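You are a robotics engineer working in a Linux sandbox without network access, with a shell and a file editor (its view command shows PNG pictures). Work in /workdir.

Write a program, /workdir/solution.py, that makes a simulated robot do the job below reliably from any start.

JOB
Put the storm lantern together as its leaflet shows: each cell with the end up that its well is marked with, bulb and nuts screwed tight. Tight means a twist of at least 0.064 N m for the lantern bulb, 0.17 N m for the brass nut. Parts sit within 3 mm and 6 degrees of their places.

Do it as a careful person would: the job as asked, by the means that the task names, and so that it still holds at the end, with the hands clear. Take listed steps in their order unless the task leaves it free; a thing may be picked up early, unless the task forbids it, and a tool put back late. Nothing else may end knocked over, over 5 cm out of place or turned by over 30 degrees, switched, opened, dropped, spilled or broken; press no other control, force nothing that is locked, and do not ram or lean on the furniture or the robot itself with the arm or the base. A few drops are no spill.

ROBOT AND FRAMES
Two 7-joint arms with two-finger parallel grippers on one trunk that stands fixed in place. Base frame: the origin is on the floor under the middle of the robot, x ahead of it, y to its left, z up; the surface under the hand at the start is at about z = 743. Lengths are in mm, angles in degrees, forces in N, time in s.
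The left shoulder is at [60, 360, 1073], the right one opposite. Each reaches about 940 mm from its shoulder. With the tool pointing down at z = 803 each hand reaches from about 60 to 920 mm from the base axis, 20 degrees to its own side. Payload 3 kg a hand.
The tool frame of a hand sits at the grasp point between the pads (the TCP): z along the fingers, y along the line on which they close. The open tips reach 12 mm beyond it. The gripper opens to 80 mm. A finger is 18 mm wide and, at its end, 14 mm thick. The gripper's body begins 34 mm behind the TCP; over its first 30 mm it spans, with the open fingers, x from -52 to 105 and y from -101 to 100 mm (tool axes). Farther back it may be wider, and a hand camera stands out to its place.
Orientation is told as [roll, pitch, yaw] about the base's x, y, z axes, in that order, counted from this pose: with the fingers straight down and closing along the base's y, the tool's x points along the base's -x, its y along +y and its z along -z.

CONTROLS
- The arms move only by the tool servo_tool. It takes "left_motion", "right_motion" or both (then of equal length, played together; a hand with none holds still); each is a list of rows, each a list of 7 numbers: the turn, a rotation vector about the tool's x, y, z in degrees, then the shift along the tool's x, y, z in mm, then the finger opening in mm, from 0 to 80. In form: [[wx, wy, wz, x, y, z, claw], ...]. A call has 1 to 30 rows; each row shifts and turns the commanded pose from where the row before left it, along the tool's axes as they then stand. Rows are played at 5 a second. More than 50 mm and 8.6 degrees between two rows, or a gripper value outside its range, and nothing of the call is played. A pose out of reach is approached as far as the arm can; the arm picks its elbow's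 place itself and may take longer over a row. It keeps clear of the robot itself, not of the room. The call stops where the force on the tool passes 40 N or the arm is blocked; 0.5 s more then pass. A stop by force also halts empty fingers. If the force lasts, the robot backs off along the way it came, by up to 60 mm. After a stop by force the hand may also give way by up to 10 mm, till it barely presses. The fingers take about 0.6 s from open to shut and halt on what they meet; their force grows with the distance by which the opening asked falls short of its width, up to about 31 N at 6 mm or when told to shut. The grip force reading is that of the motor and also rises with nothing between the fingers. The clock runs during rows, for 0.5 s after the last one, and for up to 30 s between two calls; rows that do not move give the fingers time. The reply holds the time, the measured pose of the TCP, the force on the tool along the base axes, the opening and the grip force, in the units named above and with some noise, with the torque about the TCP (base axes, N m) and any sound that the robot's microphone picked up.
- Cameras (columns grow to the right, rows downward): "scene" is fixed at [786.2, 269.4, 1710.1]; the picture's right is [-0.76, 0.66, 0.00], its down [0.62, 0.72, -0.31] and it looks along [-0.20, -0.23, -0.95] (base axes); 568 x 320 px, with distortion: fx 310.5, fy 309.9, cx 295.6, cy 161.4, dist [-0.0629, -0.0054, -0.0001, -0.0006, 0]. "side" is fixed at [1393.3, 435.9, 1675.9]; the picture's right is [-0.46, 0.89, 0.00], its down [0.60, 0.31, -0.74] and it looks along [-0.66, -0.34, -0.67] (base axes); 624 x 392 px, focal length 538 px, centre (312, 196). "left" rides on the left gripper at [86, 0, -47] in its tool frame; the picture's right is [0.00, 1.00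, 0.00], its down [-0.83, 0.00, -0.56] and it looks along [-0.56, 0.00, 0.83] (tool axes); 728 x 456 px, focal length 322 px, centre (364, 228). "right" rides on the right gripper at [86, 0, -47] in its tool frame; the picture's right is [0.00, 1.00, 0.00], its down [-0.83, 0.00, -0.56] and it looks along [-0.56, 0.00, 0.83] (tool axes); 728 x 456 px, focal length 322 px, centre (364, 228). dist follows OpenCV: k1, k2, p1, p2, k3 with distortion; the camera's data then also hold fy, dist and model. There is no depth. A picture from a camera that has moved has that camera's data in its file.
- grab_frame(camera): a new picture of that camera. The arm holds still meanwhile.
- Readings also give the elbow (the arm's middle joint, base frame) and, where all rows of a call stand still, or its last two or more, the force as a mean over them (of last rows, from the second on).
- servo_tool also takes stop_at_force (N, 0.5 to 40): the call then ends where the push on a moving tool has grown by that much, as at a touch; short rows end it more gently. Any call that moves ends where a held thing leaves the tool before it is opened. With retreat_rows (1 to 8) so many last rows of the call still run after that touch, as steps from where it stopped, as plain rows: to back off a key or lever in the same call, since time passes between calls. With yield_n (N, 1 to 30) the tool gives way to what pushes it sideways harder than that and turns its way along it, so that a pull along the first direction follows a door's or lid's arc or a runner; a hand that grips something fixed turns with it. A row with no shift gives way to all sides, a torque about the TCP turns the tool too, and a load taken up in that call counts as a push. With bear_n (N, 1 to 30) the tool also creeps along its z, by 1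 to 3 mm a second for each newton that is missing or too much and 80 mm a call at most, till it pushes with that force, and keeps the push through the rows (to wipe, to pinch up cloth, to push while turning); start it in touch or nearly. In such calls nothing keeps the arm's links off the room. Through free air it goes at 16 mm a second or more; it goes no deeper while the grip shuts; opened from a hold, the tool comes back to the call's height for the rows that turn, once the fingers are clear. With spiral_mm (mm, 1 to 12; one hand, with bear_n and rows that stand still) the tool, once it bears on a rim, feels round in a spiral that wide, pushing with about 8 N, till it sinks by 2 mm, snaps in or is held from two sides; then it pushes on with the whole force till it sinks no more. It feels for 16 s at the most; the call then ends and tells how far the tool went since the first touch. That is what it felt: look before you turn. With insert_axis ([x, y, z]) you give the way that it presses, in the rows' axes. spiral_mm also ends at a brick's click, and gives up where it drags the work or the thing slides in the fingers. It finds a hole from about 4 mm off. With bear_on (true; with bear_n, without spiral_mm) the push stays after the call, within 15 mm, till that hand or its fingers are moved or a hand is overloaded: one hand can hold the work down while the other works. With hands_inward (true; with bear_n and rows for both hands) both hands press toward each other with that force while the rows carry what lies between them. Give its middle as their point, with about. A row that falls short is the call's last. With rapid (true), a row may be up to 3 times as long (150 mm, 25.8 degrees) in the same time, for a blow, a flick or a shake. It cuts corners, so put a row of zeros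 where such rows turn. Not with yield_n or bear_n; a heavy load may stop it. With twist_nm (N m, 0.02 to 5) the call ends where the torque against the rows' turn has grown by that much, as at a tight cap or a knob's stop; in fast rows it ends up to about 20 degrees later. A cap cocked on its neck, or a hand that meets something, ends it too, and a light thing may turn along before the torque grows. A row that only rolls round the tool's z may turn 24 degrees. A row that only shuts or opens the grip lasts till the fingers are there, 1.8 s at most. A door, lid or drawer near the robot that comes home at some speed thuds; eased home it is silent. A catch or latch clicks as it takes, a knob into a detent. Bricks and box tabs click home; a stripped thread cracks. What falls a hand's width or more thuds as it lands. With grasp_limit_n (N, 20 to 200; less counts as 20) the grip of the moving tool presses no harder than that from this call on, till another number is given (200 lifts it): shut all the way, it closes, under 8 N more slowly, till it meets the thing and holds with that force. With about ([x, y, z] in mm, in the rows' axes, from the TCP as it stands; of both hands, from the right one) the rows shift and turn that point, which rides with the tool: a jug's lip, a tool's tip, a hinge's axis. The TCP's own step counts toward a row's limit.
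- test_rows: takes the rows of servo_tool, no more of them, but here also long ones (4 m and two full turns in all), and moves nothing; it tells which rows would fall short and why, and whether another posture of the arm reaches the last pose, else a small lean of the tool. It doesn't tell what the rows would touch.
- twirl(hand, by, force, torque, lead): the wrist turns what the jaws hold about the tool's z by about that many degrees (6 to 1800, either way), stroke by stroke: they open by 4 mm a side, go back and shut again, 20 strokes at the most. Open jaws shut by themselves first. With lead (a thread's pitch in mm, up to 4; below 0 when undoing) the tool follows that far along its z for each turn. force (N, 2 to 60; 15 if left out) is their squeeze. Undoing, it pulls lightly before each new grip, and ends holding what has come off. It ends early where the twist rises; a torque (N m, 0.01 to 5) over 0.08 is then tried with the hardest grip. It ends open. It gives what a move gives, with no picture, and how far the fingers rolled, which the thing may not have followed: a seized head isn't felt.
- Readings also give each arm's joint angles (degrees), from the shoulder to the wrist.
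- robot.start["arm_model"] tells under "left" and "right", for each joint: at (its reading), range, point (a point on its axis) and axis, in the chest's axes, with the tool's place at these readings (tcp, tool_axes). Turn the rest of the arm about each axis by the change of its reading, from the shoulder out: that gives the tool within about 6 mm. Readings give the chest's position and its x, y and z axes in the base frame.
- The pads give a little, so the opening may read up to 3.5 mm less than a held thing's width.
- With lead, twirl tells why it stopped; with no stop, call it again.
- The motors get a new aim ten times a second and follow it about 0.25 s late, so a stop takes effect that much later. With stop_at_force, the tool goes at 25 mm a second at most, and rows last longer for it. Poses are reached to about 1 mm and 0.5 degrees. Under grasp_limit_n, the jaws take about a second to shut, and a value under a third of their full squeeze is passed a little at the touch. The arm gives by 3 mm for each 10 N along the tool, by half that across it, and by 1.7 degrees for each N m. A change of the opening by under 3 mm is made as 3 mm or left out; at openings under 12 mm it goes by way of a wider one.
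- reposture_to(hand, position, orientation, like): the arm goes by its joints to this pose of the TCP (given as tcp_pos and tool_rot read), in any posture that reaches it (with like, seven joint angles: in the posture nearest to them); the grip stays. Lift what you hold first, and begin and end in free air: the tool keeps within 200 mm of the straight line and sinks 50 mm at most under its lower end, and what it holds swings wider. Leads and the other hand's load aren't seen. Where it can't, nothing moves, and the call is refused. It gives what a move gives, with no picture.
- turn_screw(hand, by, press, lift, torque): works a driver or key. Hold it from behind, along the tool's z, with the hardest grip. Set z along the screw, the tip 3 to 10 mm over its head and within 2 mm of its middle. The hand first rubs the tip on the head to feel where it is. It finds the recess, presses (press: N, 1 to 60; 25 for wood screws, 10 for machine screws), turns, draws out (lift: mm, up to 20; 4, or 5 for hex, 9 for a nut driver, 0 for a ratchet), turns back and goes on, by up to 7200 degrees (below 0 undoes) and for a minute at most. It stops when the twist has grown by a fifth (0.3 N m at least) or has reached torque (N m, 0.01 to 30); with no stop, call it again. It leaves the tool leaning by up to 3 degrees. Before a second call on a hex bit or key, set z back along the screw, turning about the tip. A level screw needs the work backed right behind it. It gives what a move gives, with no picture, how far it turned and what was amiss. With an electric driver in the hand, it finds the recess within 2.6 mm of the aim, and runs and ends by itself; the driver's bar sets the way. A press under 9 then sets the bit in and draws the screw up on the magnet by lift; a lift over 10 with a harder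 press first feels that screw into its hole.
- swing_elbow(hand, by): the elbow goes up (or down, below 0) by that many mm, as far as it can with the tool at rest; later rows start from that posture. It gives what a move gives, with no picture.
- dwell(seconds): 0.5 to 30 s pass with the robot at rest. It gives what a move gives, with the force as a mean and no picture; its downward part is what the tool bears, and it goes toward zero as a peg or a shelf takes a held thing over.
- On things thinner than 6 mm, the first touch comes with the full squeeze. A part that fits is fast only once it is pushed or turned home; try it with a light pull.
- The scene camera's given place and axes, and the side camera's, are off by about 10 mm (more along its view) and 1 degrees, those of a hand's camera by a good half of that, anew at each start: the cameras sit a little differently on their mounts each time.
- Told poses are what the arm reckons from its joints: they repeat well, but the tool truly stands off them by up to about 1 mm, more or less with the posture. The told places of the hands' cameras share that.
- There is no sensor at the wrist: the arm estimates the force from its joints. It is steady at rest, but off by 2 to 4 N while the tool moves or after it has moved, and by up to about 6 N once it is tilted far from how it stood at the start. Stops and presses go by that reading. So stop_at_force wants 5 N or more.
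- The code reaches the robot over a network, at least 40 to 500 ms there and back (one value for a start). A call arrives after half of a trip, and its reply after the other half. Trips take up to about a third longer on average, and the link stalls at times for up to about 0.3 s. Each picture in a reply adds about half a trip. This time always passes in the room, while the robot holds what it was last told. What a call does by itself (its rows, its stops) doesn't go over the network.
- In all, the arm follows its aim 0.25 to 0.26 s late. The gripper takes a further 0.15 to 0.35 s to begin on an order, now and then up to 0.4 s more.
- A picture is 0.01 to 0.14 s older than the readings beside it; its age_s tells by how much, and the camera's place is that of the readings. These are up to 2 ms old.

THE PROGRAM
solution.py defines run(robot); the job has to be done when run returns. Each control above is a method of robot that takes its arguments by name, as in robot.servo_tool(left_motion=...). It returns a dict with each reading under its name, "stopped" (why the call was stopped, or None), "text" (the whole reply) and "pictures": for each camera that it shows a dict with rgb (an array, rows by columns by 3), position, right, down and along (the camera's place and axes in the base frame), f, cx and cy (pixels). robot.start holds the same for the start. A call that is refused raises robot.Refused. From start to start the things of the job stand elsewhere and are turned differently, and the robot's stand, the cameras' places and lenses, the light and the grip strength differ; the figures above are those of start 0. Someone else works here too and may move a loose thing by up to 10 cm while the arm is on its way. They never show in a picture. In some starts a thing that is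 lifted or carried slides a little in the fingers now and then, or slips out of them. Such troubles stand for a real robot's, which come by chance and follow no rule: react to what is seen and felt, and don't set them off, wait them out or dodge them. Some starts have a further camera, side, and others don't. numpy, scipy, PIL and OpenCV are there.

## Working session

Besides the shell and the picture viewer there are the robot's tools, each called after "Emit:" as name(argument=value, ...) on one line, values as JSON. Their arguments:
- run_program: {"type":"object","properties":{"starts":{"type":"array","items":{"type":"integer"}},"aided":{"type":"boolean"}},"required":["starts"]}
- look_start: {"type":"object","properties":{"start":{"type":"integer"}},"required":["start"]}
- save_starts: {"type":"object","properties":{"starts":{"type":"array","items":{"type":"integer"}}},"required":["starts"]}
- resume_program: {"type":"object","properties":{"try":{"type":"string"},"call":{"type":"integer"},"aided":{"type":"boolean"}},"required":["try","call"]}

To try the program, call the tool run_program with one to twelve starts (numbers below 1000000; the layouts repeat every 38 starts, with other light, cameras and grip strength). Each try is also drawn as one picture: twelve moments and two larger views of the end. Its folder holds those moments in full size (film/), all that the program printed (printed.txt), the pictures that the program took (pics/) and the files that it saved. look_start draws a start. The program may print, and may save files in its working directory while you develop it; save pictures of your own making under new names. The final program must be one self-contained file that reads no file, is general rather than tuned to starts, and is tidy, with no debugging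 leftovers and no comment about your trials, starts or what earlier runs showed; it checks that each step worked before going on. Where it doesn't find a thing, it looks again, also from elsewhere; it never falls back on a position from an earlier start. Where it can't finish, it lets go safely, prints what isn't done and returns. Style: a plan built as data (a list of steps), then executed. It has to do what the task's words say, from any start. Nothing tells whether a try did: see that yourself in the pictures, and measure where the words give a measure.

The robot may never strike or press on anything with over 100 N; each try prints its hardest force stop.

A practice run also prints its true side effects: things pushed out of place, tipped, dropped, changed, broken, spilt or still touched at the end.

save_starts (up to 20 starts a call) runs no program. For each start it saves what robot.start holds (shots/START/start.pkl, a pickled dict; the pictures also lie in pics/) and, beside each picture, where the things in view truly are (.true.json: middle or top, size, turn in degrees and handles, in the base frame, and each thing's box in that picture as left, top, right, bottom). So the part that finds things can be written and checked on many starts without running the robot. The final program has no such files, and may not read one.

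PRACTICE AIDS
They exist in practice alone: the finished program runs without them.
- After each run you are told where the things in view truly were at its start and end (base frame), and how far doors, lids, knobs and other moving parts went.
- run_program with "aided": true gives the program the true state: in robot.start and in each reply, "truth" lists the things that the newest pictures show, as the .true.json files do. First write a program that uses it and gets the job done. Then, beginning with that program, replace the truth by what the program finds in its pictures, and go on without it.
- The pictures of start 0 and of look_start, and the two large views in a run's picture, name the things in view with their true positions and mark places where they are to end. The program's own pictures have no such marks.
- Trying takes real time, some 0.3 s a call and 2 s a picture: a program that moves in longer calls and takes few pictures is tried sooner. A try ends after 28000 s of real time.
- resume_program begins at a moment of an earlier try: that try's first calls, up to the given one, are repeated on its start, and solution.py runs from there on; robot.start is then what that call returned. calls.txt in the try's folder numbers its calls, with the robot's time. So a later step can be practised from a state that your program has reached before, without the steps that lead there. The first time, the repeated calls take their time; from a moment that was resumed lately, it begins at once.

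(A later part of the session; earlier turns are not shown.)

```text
Not done: screw the bulb tight; put on the globe; put on the hood; set the first nut on its rod; run the first nut down; set the second nut on its rod; screw the second nut tight; screw the first nut tight; check that the second nut is still tight.
real 1678 cpu 76

start 11: the program ran to its end; ended at 1045 s after 553 calls; force stops 0; side effects: none; picture: runs/033_start11/film.png
truly, at the start (base frame, mm): lantern base middle [568.0, -211.0, 829.0], turned 162.0 degrees; lantern cell middle [802.0, 17.0, 774.0], turned 112.0 degrees; lantern cell middle [700.0, 53.0, 774.0], turned 145.0 degrees; lantern cell middle [868.0, -109.0, 774.0], turned 141.0 degrees; lantern cell middle [677.0, -51.0, 774.0], turned -19.0 degrees; battery lid middle [750.0, -236.0, 765.0], turned -126.0 degrees; reflector cone middle [426.0, -48.0, 751.0], turned 69.0 degrees; lantern globe middle [332.0, 28.0, 781.0], turned -165.0 degrees; lantern hood middle [389.0, -182.0, 770.0], turned 180.0 degrees; lantern bulb middle [438.0, 28.0, 758.0], turned -80.0 degrees; brass nut middle [561.0, -26.0, 751.0], turned 89.0 degrees; brass nut middle [543.0, -83.0, 751.0], turned 140.0 degrees; storm lantern leaflet middle [539.0, -476.0, 873.0], turned 174.0 degrees; spinner crank middle [750.0, -664.0, 1028.0], turned to 0.0 degrees (shut 0.0, open 360.0)
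truly, at the end (base frame, mm): lantern base middle [568.0, -211.0, 829.0], turned 162.0 degrees; lantern cell middle [554.0, -182.0, 780.0], turned -156.0 degrees; lantern cell middle [598.0, -197.0, 780.0], turned -130.0 degrees; lantern cell middle [582.0, -240.0, 780.0], turned -94.0 degrees; lantern cell middle [539.0, -226.0, 780.0], turned -46.0 degrees; battery lid middle [568.0, -211.0, 813.0], turned -17.0 degrees; reflector cone middle [568.0, -211.0, 825.0], turned -82.0 degrees; lantern globe middle [332.0, 28.0, 781.0], turned -165.0 degrees; lantern hood middle [389.0, -182.0, 770.0], turned 180.0 degrees; lantern bulb middle [568.0, -211.0, 850.0], turned -160.0 degrees; brass nut middle [561.0, -26.0, 751.0], turned 89.0 degrees; brass nut middle [543.0, -83.0, 751.0], turned 140.0 degrees; storm lantern leaflet middle [539.0, -476.0, 873.0], turned 174.0 degrees
truly, parts that move: spinner crank turns from 0 (shut) to 360 (open) degrees: 0 at the start, 0 to 0 on the way, 0 at the end
Trouble as I screw the bulb tight: the left arm stopped in row 8 (left hand): the torque grew by the amount asked; the commanded pose is now the measured one.
Trouble as I screw the bulb tight: the left arm stopped in row 3 (left hand): the torque grew by the amount asked; the commanded pose is now the measured one.
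Trouble as I screw the bulb tight: the left arm stopped in row 3 (left hand): the torque grew by the amount asked; the commanded pose is now the measured one.
Trouble as I screw the bulb tight: the left arm stopped in row 3 (left hand): the torque grew by the amount asked; the commanded pose is now the measured one.
Trouble as I screw the bulb tight: the left arm stopped in row 3 (left hand): the torque grew by the amount asked; the commanded pose is now the measured one.
Not done: screw the bulb tight; put on the globe; put on the hood; set the first nut on its rod; run the first nut down; set the second nut on its rod; screw the second nut tight; screw the first nut tight; check that the second nut is still tight.
real 1530 cpu 59

start 13: the program ran to its end; ended at 884 s after 518 calls; force stops 0; side effects: none; picture: runs/033_start13/film.png
truly, at the start (base frame, mm): lantern base middle [578.0, -145.0, 829.0], turned 150.0 degrees; lantern cell middle [806.0, 97.0, 774.0], turned 149.0 degrees; lantern cell middle [623.0, 29.0, 774.0], turned 37.0 degrees; lantern cell middle [833.0, -213.0, 774.0], turned -131.0 degrees; lantern cell middle [790.0, -15.0, 774.0], turned 97.0 degrees; battery lid middle [788.0, -109.0, 765.0], turned -175.0 degrees; reflector cone middle [696.0, 27.0, 751.0], turned 127.0 degrees; lantern globe middle [395.0, 17.0, 781.0], turned 174.0 degrees; lantern hood middle [346.0, -121.0, 770.0], turned -119.0 degrees; lantern bulb middle [520.0, -24.0, 758.0], turned -162.0 degrees; brass nut middle [542.0, 68.0, 751.0], turned 103.0 degrees; brass nut middle [405.0, 91.0, 751.0], turned -147.0 degrees; storm lantern leaflet middle [575.0, -421.0, 873.0], turned -173.0 degrees; spinner crank middle [750.0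, -614.0, 1028.0], turned to 0.0 degrees (shut 0.0, open 360.0); salad oil bottle middle [930.0, -620.0, 999.0], turned 80.0 degrees
truly, at the end (base frame, mm): lantern base middle [578.0, -145.0, 829.0], turned 150.0 degrees; lantern cell middle [587.0, -177.0, 780.0], turned -8.0 degrees; lantern cell middle [547.0, -153.0, 780.0], turned -4.0 degrees; lantern cell middle [610.0, -136.0, 780.0], turned 69.0 degrees; lantern cell middle [570.0, -114.0, 780.0], turned 119.0 degrees; battery lid middle [578.0, -145.0, 813.0], turned -29.0 degrees; reflector cone middle [578.0, -144.0, 825.0], turned 63.0 degrees; lantern globe middle [395.0, 17.0, 781.0], turned 174.0 degrees; lantern hood middle [346.0, -121.0, 770.0], turned -119.0 degrees; lantern bulb middle [578.0, -145.0, 850.0], turned 7.0 degrees; brass nut middle [542.0, 68.0, 751.0], turned 103.0 degrees; brass nut middle [405.0, 91.0, 751.0], turned -147.0 degrees
truly, parts that move: spinner crank turns from 0 (shut) to 360 (open) degrees: 0 at the start, 0 to 0 on the way, 0 at the end
Trouble as I screw the bulb tight: the right arm stopped in row 3 (right hand): the torque grew by the amount asked; the commanded pose is now the measured one.
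Trouble as I screw the bulb tight: the right arm stopped in row 4 (right hand): the torque grew by the amount asked; the commanded pose is now the measured one.
Trouble as I screw the bulb tight: the right arm stopped in row 21 (right hand): the torque grew by the amount asked; the commanded pose is now the measured one.
Trouble as I screw the bulb tight: the right arm stopped in row 14 (right hand): the torque grew by the amount asked; the commanded pose is now the measured one.
Trouble as I screw the bulb tight: the right arm stopped in row 3 (right hand): the torque grew by the amount asked; the commanded pose is now the measured one.
Not done: screw the bulb tight; put on the globe; put on the hood; set the first nut on its rod; run the first nut down; set the second nut on its rod; screw the second nut tight; screw the first nut tight; check that the second nut is still tight.
real 1327 cpu 58

start 18: the program ran to its end; ended at 1065 s after 601 calls; force stops 0; side effects: none; picture: runs/033_start18/film.png
truly, at the start (base frame, mm): lantern base middle [515.0, -31.0, 829.0], turned 101.0 degrees; lantern cell middle [751.0, 53.0, 774.0], turned -58.0 degrees; lantern cell middle [628.0, 250.0, 774.0], turned -166.0 degrees; lantern cell middle [833.0, 77.0, 774.0], turned 112.0 degrees; lantern cell middle [650.0, 119.0, 774.0], turned -51.0 degrees; battery lid middle [709.0, -59.0, 765.0], turned -17.0 degrees; reflector cone middle [514.0, 136.0, 751.0], turned -83.0 degrees; lantern globe middle [260.0, 197.0, 781.0], turned 86.0 degrees; lantern hood middle [338.0, 87.0, 770.0], turned 176.0 degrees; lantern bulb middle [333.0, -20.0, 758.0], turned -141.0 degrees; brass nut middle [550.0, 215.0, 751.0], turned -20.0 degrees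; brass nut middle [387.0, 177.0, 751.0], turned 100.0 degrees; spinner crank middle [650.0, -464.0, 1028.0], turned to 0.0 degrees (shut 0.0, open 360.0); storm lantern leaflet middle [426.0, -287.0, 873.0], turned 177.0 degrees; lid middle [830.0, -470.0, 1093.0], turned 80.0 degrees; salad oil bottle middle [830.0, -470.0, 999.0], turned 80.0 degrees
truly, at the end (base frame, mm): lantern base middle [515.0, -31.0, 829.0], turned 101.0 degrees; lantern cell middle [534.0, -5.0, 780.0], turned -101.0 degrees; lantern cell middle [542.0, -49.0, 780.0], turned 42.0 degrees; lantern cell middle [496.0, -58.0, 780.0], turned -52.0 degrees; lantern cell middle [489.0, -13.0, 780.0], turned -140.0 degrees; battery lid middle [515.0, -31.0, 813.0], turned 101.0 degrees; reflector cone middle [515.0, -32.0, 825.0], turned 125.0 degrees; lantern globe middle [260.0, 197.0, 781.0], turned 86.0 degrees; lantern hood middle [338.0, 87.0, 770.0], turned 176.0 degrees; lantern bulb middle [515.0, -31.0, 850.0], turned -24.0 degrees; brass nut middle [550.0, 215.0, 751.0], turned -20.0 degrees; brass nut middle [387.0, 177.0, 751.0], turned 100.0 degrees; spinner crank middle [650.0, -464.0, 1028.0], turned to 0.0 degrees (shut 0.0, open 360.0); spinner lid middle [650.0, -630.0, 1073.0], turned -90.0 degrees; storm lantern leaflet middle [426.0, -287.0, 873.0], turned 177.0 degrees; spinner basket middle [650.0, -630.0, 967.0], turned to 0.0 degrees (shut 0.0, open 360.0)
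truly, parts that move: spinner crank turns from 0 (shut) to 360 (open) degrees: 0 at the start, 0 to 0 on the way, 0 at the end; spinner basket turns from 0 (shut) to 360 (open) degrees: 0 at the start, 0 to 0 on the way, 0 at the end
Trouble as I put in a cell with its plus end up: the left arm stopped (left hand): the held thing left the tool; the commanded pose is now the measured one.
Trouble as I put on the battery lid: the right arm stopped in row 4 (right hand): the held thing left the tool; the commanded pose is now the measured one.
Trouble as I screw the bulb tight: the right arm stopped in row 6 (right hand): the torque grew by the amount asked; the commanded pose is now the measured one.
Trouble as I screw the bulb tight: the right arm stopped in row 2 (right hand): the torque grew by the amount asked; the commanded pose is now the measured one.
Trouble as I screw the bulb tight: the right arm stopped in row 3 (right hand): the torque grew by the amount asked; the commanded pose is now the measured one.
Trouble as I screw the bulb tight: the right arm stopped in row 3 (right hand): the torque grew by the amount asked; the commanded pose is now the measured one.
Trouble as I screw the bulb tight: the right arm stopped in row 3 (right hand): the torque grew by the amount asked; the commanded pose is now the measured one.
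Not done: screw the bulb tight; put on the globe; put on the hood; set the first nut on its rod; run the first nut down; set the second nut on its rod; screw the second nut tight; screw the first nut tight; check that the second nut is still tight.
real 1575 cpu 81

start 24: the program ran to its end; ended at 845 s after 527 calls; force stops 0; side effects: none; picture: runs/033_start24/film.png
truly, at the start (base frame, mm): lantern base middle [501.0, -54.0, 829.0], turned -9.0 degrees; lantern cell middle [744.0, 261.0, 774.0], turned -114.0 degrees; lantern cell middle [547.0, 184.0, 774.0], turned 62.0 degrees; lantern cell middle [808.0, 101.0, 774.0], turned -141.0 degrees; lantern cell middle [683.0, 128.0, 774.0], turned -80.0 degrees; battery lid middle [670.0, 1.0, 765.0], turned -85.0 degrees; reflector cone middle [580.0, 123.0, 751.0], turned 0.0 degrees; lantern globe middle [389.0, 188.0, 781.0], turned -62.0 degrees; lantern hood middle [297.0, 27.0, 770.0], turned 111.0 degrees; lantern bulb middle [535.0, 52.0, 758.0], turned 162.0 degrees; brass nut middle [538.0, 252.0, 751.0], turned 52.0 degrees; brass nut middle [462.0, 119.0, 751.0], turned -104.0 degrees; spinner crank middle [650.0, -464.0, 1028.0], turned to 0.0 degrees (shut 0.0, open 360.0); storm lantern leaflet middle [422.0, -272.0, 873.0], turned 170.0 degrees; salad oil bottle middle [830.0, -470.0, 999.0], turned 80.0 degrees; lid middle [830.0, -470.0, 1093.0], turned 80.0 degrees
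truly, at the end (base frame, mm): lantern base middle [501.0, -54.0, 829.0], turned -10.0 degrees; lantern cell middle [482.0, -27.0, 780.0], turned 95.0 degrees; lantern cell middle [474.0, -73.0, 780.0], turned 42.0 degrees; lantern cell middle [519.0, -81.0, 780.0], turned 173.0 degrees; lantern cell middle [527.0, -35.0, 780.0], turned 79.0 degrees; battery lid middle [501.0, -54.0, 813.0], turned -9.0 degrees; reflector cone middle [501.0, -54.0, 825.0], turned -144.0 degrees; lantern globe middle [389.0, 188.0, 781.0], turned -62.0 degrees; lantern hood middle [297.0, 27.0, 770.0], turned 111.0 degrees; lantern bulb middle [501.0, -54.0, 850.0], turned -58.0 degrees; brass nut middle [538.0, 252.0, 751.0], turned 52.0 degrees; brass nut middle [462.0, 119.0, 751.0], turned -104.0 degrees; spinner crank middle [650.0, -464.0, 1028.0], turned to 0.0 degrees (shut 0.0, open 360.0); spinner lid middle [650.0, -630.0, 1073.0], turned -90.0 degrees; storm lantern leaflet middle [422.0, -272.0, 873.0], turned 170.0 degrees; spinner basket middle [650.0, -630.0, 967.0], turned to 0.0 degrees (shut 0.0, open 360.0)
truly, parts that move: spinner crank turns from 0 (shut) to 360 (open) degrees: 0 at the start, 0 to 0 on the way, 0 at the end; spinner basket turns from 0 (shut) to 360 (open) degrees: 0 at the start, 0 to 0 on the way, 0 at the end
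Trouble as I screw the bulb tight: the left arm stopped in row 8 (left hand): the torque grew by the amount asked; the commanded pose is now the measured one.
Trouble as I screw the bulb tight: the left arm stopped in row 3 (left hand): the torque grew by the amount asked; the commanded pose is now the measured one.
Trouble as I screw the bulb tight: the left arm stopped in row 3 (left hand): the torque grew by the amount asked; the commanded pose is now the measured one.
Trouble as I screw the bulb tight: the left arm stopped in row 3 (left hand): the torque grew by the amount asked; the commanded pose is now the measured one.
Trouble as I screw the bulb tight: the left arm stopped in row 3 (left hand): the torque grew by the amount asked; the commanded pose is now the measured one.
Not done: screw the bulb tight; put on the globe; put on the hood; set the first nut on its rod; run the first nut down; set the second nut on its rod; screw the second nut tight; screw the first nut tight; check that the second nut is still tight.
real 1305 cpu 55

start 29: the program ran to its end; ended at 943 s after 566 calls; force stops 0; side effects: none; picture: runs/033_start29/film.png
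truly, at the start (base frame, mm): lantern base middle [488.0, -169.0, 829.0], turned 56.0 degrees; lantern cell middle [805.0, 57.0, 774.0], turned -75.0 degrees; lantern cell middle [405.0, 85.0, 774.0], turned 95.0 degrees; lantern cell middle [882.0, -22.0, 774.0], turned -170.0 degrees; lantern cell middle [730.0, 56.0, 774.0], turned -154.0 degrees; battery lid middle [654.0, -89.0, 765.0], turned -93.0 degrees; reflector cone middle [673.0, 137.0, 751.0], turned -21.0 degrees; lantern globe middle [301.0, 57.0, 781.0], turned -57.0 degrees; lantern hood middle [330.0, -100.0, 770.0], turned -101.0 degrees; lantern bulb middle [516.0, 0.0, 758.0], turned -161.0 degrees; brass nut middle [430.0, 21.0, 751.0], turned 57.0 degrees; brass nut middle [631.0, 28.0, 751.0], turned -120.0 degrees; storm lantern leaflet middle [609.0, -410.0, 873.0], turned 179.0 degrees; spinner crank middle [700.0, -564.0, 1028.0], turned to 0.0 degrees (shut 0.0, open 360.0); lid middle [880.0, -570.0, 1093.0], turned 80.0 degrees; salad oil bottle middle [880.0, -570.0, 999.0], turned 80.0 degrees
truly, at the end (base frame, mm): lantern base middle [488.0, -169.0, 829.0], turned 56.0 degrees; lantern cell middle [521.0, -163.0, 780.0], turned 135.0 degrees; lantern cell middle [482.0, -137.0, 780.0], turned -81.0 degrees; lantern cell middle [457.0, -176.0, 780.0], turned 7.0 degrees; lantern cell middle [494.0, -201.0, 780.0], turned -107.0 degrees; battery lid middle [488.0, -170.0, 813.0], turned -123.0 degrees; reflector cone middle [487.0, -170.0, 825.0], turned 117.0 degrees; lantern globe middle [301.0, 57.0, 781.0], turned -57.0 degrees; lantern hood middle [330.0, -100.0, 770.0], turned -101.0 degrees; lantern bulb middle [488.0, -170.0, 850.0], turned -54.0 degrees; brass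 nut middle [430.0, 21.0, 751.0], turned 57.0 degrees; brass nut middle [631.0, 28.0, 751.0], turned -120.0 degrees; spinner crank middle [700.0, -564.0, 1028.0], turned to 0.0 degrees (shut 0.0, open 360.0)
truly, parts that move: spinner crank turns from 0 (shut) to 360 (open) degrees: 0 at the start, 0 to 0 on the way, 0 at the end
Trouble as I put in a cell with its plus end up: the right arm stopped in row 4 (right hand): the held thing left the tool; the commanded pose is now the measured one.
Trouble as I set the bulb in its socket: the bulb cannot be passed on as it is held.
Trouble as I screw the bulb tight: the right arm stopped in row 6 (right hand): the torque grew by the amount asked; the commanded pose is now the measured one.
Trouble as I screw the bulb tight: the right arm stopped in row 2 (right hand): the torque grew by the amount asked; the commanded pose is now the measured one.
Trouble as I screw the bulb tight: the right arm stopped in row 3 (right hand): the torque grew by the amount asked; the commanded pose is now the measured one.
Trouble as I screw the bulb tight: the right arm stopped in row 3 (right hand): the torque grew by the amount asked; the commanded pose is now the measured one.
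Trouble as I screw the bulb tight: the right arm stopped in row 3 (right hand): the torque grew by the amount asked; the commanded pose is now the measured one.
Not done: screw the bulb tight; put on the globe; put on the hood; set the first nut on its rod; run the first nut down; set the second nut on its rod; screw the second nut tight; screw the first nut tight; check that the second nut is still tight.
real 1452 cpu 61
```

```bash
cd /workdir/dev; ls; wc -l p*.py; cat build.sh; cat p7_job.py
```

```text
L.py
ba.py
build.sh
cal.pkl
collect.py
dbg.py
deep.py
dims.py
dry.py
ds.py
e1.py
e2.py
e3.py
e4.py
lib0.py
makes.py
mock.py
old1
p0_head.py
p1_geom.py
p2_find.py
p2_parts.py
p2_shapes.py
p2_view.py
p3_arm.py
p4_bench.py
p5_plan.py
p6_hands.py
p7_job.py
p8_run.py
res.py
t1.py
t2.py
t3.py
t4.py
t5.py
t6.py
t7.py
t8.py
t_survey.py
view.py
   14 p0_head.py
   76 p1_geom.py
  157 p2_find.py
  146 p2_parts.py
  110 p2_shapes.py
  122 p2_view.py
  255 p3_arm.py
  299 p4_bench.py
  281 p5_plan.py
  164 p6_hands.py
  328 p7_job.py
   31 p8_run.py
 1983 total
#!/bin/bash
# build.sh tailfile -> solution.py
cd /workdir/dev
cat p0_head.py p1_geom.py p2_shapes.py p2_parts.py p2_view.py p2_find.py p3_arm.py p4_bench.py p5_plan.py p6_hands.py p7_job.py p8_run.py "$@" > ../solution.py
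python3 -m py_compile ../solution.py


# ---------------------------------------------------------------- the job

SEATED = 3.5        # most that a picture shows a seated part above its seat
PROBES = [np.zeros(3)] + [far * heading(angle + 33 * far) for far in (0.9, 1.8) for angle in range(0, 360, 60)]


class Job:
    """The actions that the plan's steps are made of."""

    def __init__(self, bench):
        self.bench, self.hands = bench, Hands(bench)

    def seat(self, place):
        return self.bench.base.pose @ place.seat

    def height(self, arm, place):
        """Of the held part above its seat."""
        if arm.width < arm.held_width - 4:
            raise Trouble(f'the {place.kind.name} has left the fingers')
        return arm.held.pose[2, 3] - self.seat(place)[2, 3]

    # -- getting there

    def approach(self, arm, place, hold, spin):
        """Come over the place from above, looking again and again at the lantern and at what the hand holds."""
        bench, views = self.bench, []

        def tool(aside, rise):
            pose = moved(self.seat(place) @ turn(spin * Z), (place.entry + rise) * Z) @ inverse(arm.hold if arm.held else hold)
            options = [pose @ shift(0, share * aside, 0) for share in (1, 0.7, 0.4)]
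            return next((option for option in options if arm.posture(moved(option, 15 * Z)) is not None), pose)
        bench.go_over(arm, tool(*place.looks[0]))
        bench.sight_lantern([arm.look()], arm.held)
        for aside, rise in place.looks:
            (arm.move if aside else arm.creep)(tool(aside, rise))
            views.append(arm.look())
            if arm.held:
                self.hands.regard(arm, views[-1])
            bench.sight_lantern(views, arm.held)
        arm.creep(tool(0, 3))

    def hand_for(self, place):
        """(arm, hold, width, spin, height to let go at) for the hand that gets at the place most easily."""
        hold, width = place.straight_holds()[0]
        options = [(self.hands.planner.seating(arm, hold, width, place), arm) for arm in self.bench.arms if not arm.held]
        seating, arm = min(options, key=lambda option: option[0] or (np.inf,))
        if not seating:
            raise Trouble(f'no hand can get at the {place.kind.name}')
        return arm, hold, width, *seating[1:]

    def reach(self, place):
        """The arm whose open fingers are round the part in its place; one is brought there if none is."""
        for arm in self.bench.arms:
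            if distance(arm.tool, self.seat(place) @ inverse(place.straight_holds()[0][0])) < 27:
                return arm
        arm, hold, width, spin, drop = self.hand_for(place)
        arm.grip(width + 9)
        self.approach(arm, place, hold, spin)
        arm.creep(moved(arm.aim, (drop - place.entry - 3) * Z))
        return arm

    def down_to(self, arm, place, rise, speed, force):
        """Feel the held part down to a height above its seat; returns the height that it gets to."""
        stopped = arm.follow([moved(arm.aim, (rise - self.height(arm, place)) * Z)], step=speed, stop_at_force=force)
        DEBUG('down', rise, stopped and stopped[:30], self.height(arm, place), arm.force)
        return self.height(arm, place)

    def enter(self, place):
        """Fetch a part and feel it into its guide; returns the arm and the height to let go at."""
        arm = self.hands.fetch(place)
        seating = self.hands.planner.seating(arm, arm.hold, arm.width, place)
        if not seating:
            raise Trouble(f'the {place.kind.name} cannot be put in as it is held')
        _, spin, drop = seating
        self.approach(arm, place, arm.hold, spin)
        over = arm.aim
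        for offset in PROBES:
            if offset.any():
                arm.move(at_height(arm.aim, over[2, 3]), moved(over, offset), step=3)
            if self.down_to(arm, place, place.entry - 7, 1.2, 6) < place.entry - 1.5:
                return arm, drop
        raise Trouble(f'the {place.kind.name} does not go in')

    def settle(self, part, place):
        place.part, part.pose, part.placed = part, self.seat(place), True

    def release(self, place):
        part = place.part
        place.part, place.turns, part.placed = None, 0.0, False
        return part

    def leave_in(self, arm, place):
        self.settle(arm.held, place)
        self.hands.let_go(arm, 8)

    # -- checking

    def rise_in_picture(self, view, place):
        """How far the picture shows the part above its seat; None if it does not show it there."""
        bench, seat, fits = self.bench, self.seat(place), []
        others = [part.thing for part in bench.lantern() if part is not place.part]
        for rise in (0, 4, 8):
            pose = moved(seat, rise * Z)
            motion, score = fit([(place.kind.shape, pose)], [view], shift(pose[:3, 3]), (1, 1, 0.5, 0.3, 0.3, 3), others, 8)
            fits.append((score, (motion @ pose - seat)[2, 3]))
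        score, rise = max(fits)
        DEBUG('inspect', place.kind.name, score, rise, colour_share(Part(place.kind, seat), [view], others))
        return rise if score > place.kind.least_score else None

    def rise_seen(self, arm, place):
        """Take the hand off and see, if need be from three sides, how far the part stands above where it should."""
        self.hands.withdraw(arm)
        sides = [arm.aim @ shift(0, aside, 0) for aside in (60, -60)]
        rises = []
        for pose in [arm.aim] + [pose for pose in sides if arm.posture(pose) is not None]:
            arm.move(pose)
            view = arm.look()
            self.bench.sight_lantern([view])
            rise = self.rise_in_picture(view, place)
            rises += [] if rise is None else [rise - place.unscrewed]
            if rises and rises[-1] < SEATED:
                break
        return min(rises, default=None)

    def inspect(self, arm, place):
        rise = self.rise_seen(arm, place)
        if rise is None:
            raise Trouble(f'the {place.kind.name} does not show in its seat')
        if rise > SEATED:
            raise Trouble(f'the {place.kind.name} shows {rise:.0f} mm above its seat')

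    def look_in(self, place):
        """Bring a free hand over the place, and see how far a part stands above its seat; None if none shows."""
        arm, hold, _, spin, _ = self.hand_for(place)
        arm.grip(OPEN)
        self.bench.go_over(arm, self.seat(place) @ turn(spin * Z) @ inverse(hold))
        return self.rise_seen(arm, place)

    def recover(self, place=None):
        """Get clear after trouble, and find out where the lantern and any part that has got away are now."""
        bench = self.bench
        lost = self.hands.back_off()
        if bench.lantern_lost:
            bench.seek_lantern()
        if place and place.part and self.look_in(place) is None:
            lost.append(self.release(place))
        for part in lost:
            over_seat = place and part.kind is place.kind and np.hypot(*(part.pose - self.seat(place))[:2, 3]) < 8
            if over_seat and self.look_in(place) is not None:
                self.settle(part, place)
            else:
                bench.seek(part)

    def take_out(self, place):
        """Lift a part that has not gone home, so as to put it in anew."""
        arm = self.reach(place)
        self.hands.close_on(arm, place.part, place.straight_holds()[0][1])
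        self.release(place)
        arm.creep(moved(arm.aim, (place.entry + 10) * Z))

    # -- actions

    def put_in(self, place):
        if place.part:
            if place.kind is KINDS['cell'] or (self.look_in(place) or 0) < SEATED:
                return
            self.take_out(place)
        arm, drop = self.enter(place)
        if self.height(arm, place) > drop + 6:
            self.down_to(arm, place, drop + 4, 4, 12)
        height = self.down_to(arm, place, drop or -6, 1.2, 26 if self.height(arm, place) > drop + 6 else 12)
        if height > drop + 3:
            raise Trouble(f'the {place.kind.name} sticks {height:.0f} mm above its seat')
        self.leave_in(arm, place)
        if place.kind is not KINDS['cell']:
            self.inspect(arm, place)

    def press_home(self, place):
        """Push a cell down with the shut fingers, which tells its height as well."""
        self.put_in(place)
        arm = self.reach(place)
        top = place.part.cloud[:, 2].max() + FINGER_REACH
        arm.move(at_height(arm.aim, top + 30))
        arm.grip(0)
        arm.follow([at_height(arm.aim, top + 3)], step=4, stop_at_force=8)
        arm.follow([at_height(arm.aim, top - 8)], step=1.5, stop_at_force=28)
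        rise = arm.tool[2, 3] - top
        DEBUG('press', rise, arm.force)
        if not -5 < rise < 3:
            raise Trouble(f'the cell is felt {rise:.0f} mm above its seat')
        self.inspect(arm, place)

    def start_thread(self, place):
        """Set a part on its thread: bear lightly on it and turn till it has slid down to where that begins."""
        if place.part:
            return
        arm, _ = self.enter(place)
        seat = self.seat(place)
        for _ in range(3):
            arm.follow([seat @ turn(-angle * Z) @ inverse(seat) @ arm.aim for angle in range(5, 40, 5)], swing=5, bear_n=5)
            height = self.height(arm, place)
            DEBUG('run on', height, arm.force, arm.reply['stopped'])
            if height < place.thread.length + 1.5:
                break
        if height > place.thread.length + 6:
            raise Trouble(f'the {place.kind.name} does not get down to its thread')
        self.leave_in(arm, place)

    def stroke(self, arm, place, most, gently):
        """Turn the part on by one stroke of the wrist; returns whether it hardly gave before the twist rose."""
        thread, seat = place.thread, self.seat(place)
        across = seat @ downward(180 if seat[:3, 0] @ arm.tool[:3, 0] > 0 else 0)
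        start = moved(across @ turn(-thread.stroke / 2 * Z), (place.unscrewed + thread.grip) * Z)
        arm.move(arm.aim @ turn(turn_between(arm.aim, start)[2] * Z), start)
        by = min(most, thread.stroke, 110 if gently else 360, arm.roll_room(arm.joints) - 8)
        width = place.straight_holds()[0][1]
        self.hands.shut_on(arm, place.kind, width)
        twist = thread.torque * (1.25 if not gently else 1 if place.turns < thread.turns + 0.4 else 0.75)
        stopped = arm.follow([start @ turn(by * Z)], swing=1.5 if gently else 8, twist_nm=twist)
        rolled = turn_between(start, arm.tool)[2]
        place.turns += rolled / 360
        DEBUG('stroke', by, rolled, twist, stopped and stopped[:60], place.turns, (inverse(seat) @ arm.tool)[:3, 3], arm.force, arm.width, TRUE(arm, place, gently))
        arm.grip(width + 8)
        if stopped and 'twist' not in stopped:
            raise Trouble(f'the {arm.side} arm {stopped}')
        return bool(stopped) and rolled < 15

    def screw(self, place, goal):
        """Turn the part down until it has made so many turns or is tight; returns the arm and whether it is tight."""
        self.start_thread(place)
        arm, stalls = self.reach(place), 0
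        while place.turns < goal - 0.03 and stalls < 2:
            gently = stalls > 0 or place.turns > place.thread.turns - 0.85
            most = 360 * ((goal if gently else place.thread.turns - 0.8) - place.turns)
            stalls = stalls + 1 if self.stroke(arm, place, most, gently) else 0
        if stalls == 2 and place.turns < place.thread.turns - 2:
            raise Trouble(f'the {place.kind.name} jams after {place.turns:.1f} turns')
        return arm, stalls == 2

    def run_down(self, place):
        """Screw a nut down till it all but touches: tightened alone, it would tip the hood."""
        arm, _ = self.screw(place, place.thread.turns - 0.8)
        self.inspect(arm, place)

    def tighten(self, place):
        arm, tight = self.screw(place, max(place.turns, place.thread.turns) + 2)
        if not tight:
            raise Trouble(f'the {place.kind.name} does not come tight')
        self.inspect(arm, place)


# ---------------------------------------------------------------- the plan

@dataclass
class Thread:
    pitch: float
    length: float       # from where it catches down to the seat
    torque: float       # the twist at which turning stops: well over what counts as tight
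    stroke: float       # how far the hand can roll among the other parts
    grip: float         # height of the TCP above the part's underside while it is turned

    @property
    def turns(self):
        return self.length / self.pitch


@dataclass
class Place:
    """Where a part belongs, in the frame of the base, and how it gets there."""
    kind: Kind
    seat: np.ndarray
    entry: float                            # height above the seat at which the part meets its guide
    drops: tuple = (0,)                     # heights above the seat at which it may be let go
    looks: tuple = ((0, 45), (0, 8))        # where to aim from: aside along the tool's y, and above the entry
    thread: Thread = None
    part: Part = None                       # what has been put there
    turns: float = 0.0                      # how far that has been screwed

    @property
    def unscrewed(self):
        """How far a part on the thread still stands above its seat."""
        return max(0.0, self.thread.length - self.turns * self.thread.pitch) if self.thread else 0.0

    def straight_holds(self):
        """The holds with which an upright hand seats the part."""
        return [(hold, width) for hold, width in self.kind.holds if hold[2, 2] * self.seat[2, 2] < -0.99]


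@dataclass
class Step:
    title: str
    action: callable
    place: Place
    done: bool = False


def build_plan(marks):
    """The leaflet's steps, with each cell turned as its well is marked."""
    ends = {1: ('plus', shift(0, 0, 7.2)), -1: ('minus', shift(0, 0, 68) @ turn(180 * X))}
    past_it = ((120, 40), (-120, 40), (0, 10))
    lid = Place(KINDS['battery lid'], shift(0, 0, DECK), ROD_TOP - DECK, looks=past_it)
    cone = Place(KINDS['reflector cone'], shift(0, 0, 73.8), 18, (0, 2, 4, 6))
    bulb = Place(KINDS['bulb'], shift(0, 0, 79.7), 12.3, thread=Thread(2.8, 8.6, 0.22, 104, 48))
    globe = Place(KINDS['globe'], shift(0, 0, 73.4), 17, looks=((0, 70), (0, 8)))
    hood = Place(KINDS['hood'], shift(0, 0, 143.4), 22, looks=past_it)
    first, second = (Place(KINDS['brass nut'], shift(x, 0, 154.5), 17.5, (6,), thread=Thread(1, 6.4, 0.3, 128, 21))
                     for x in (ROD_X, -ROD_X))
    plan = []
    for mark, corner in sorted(zip(marks, CORNERS), reverse=True):
        end, seat = ends[mark]
        well = Place(KINDS['cell'], shift(np.multiply(corner, WELL_XY), 0) @ seat, 41, (2, 4, 6, 9, 12, 15, 18, 21, 24))
        plan += [Step(f'put in a cell with its {end} end up', Job.put_in, well),
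                 Step('press that cell home', Job.press_home, well)]
    return plan + [
        Step('put on the battery lid', Job.put_in, lid),
        Step('put on the reflector cone', Job.put_in, cone),
        Step('set the bulb in its socket', Job.start_thread, bulb),
        Step('screw the bulb tight', Job.tighten, bulb),
        Step('put on the globe', Job.put_in, globe),
        Step('put on the hood', Job.put_in, hood),
        Step('set the first nut on its rod', Job.start_thread, first),
        Step('run the first nut down', Job.run_down, first),
        Step('set the second nut on its rod', Job.start_thread, second),
        Step('screw the second nut tight', Job.tighten, second),
        Step('screw the first nut tight', Job.tighten, first),
        Step('check that the second nut is still tight', Job.tighten, second)]
```

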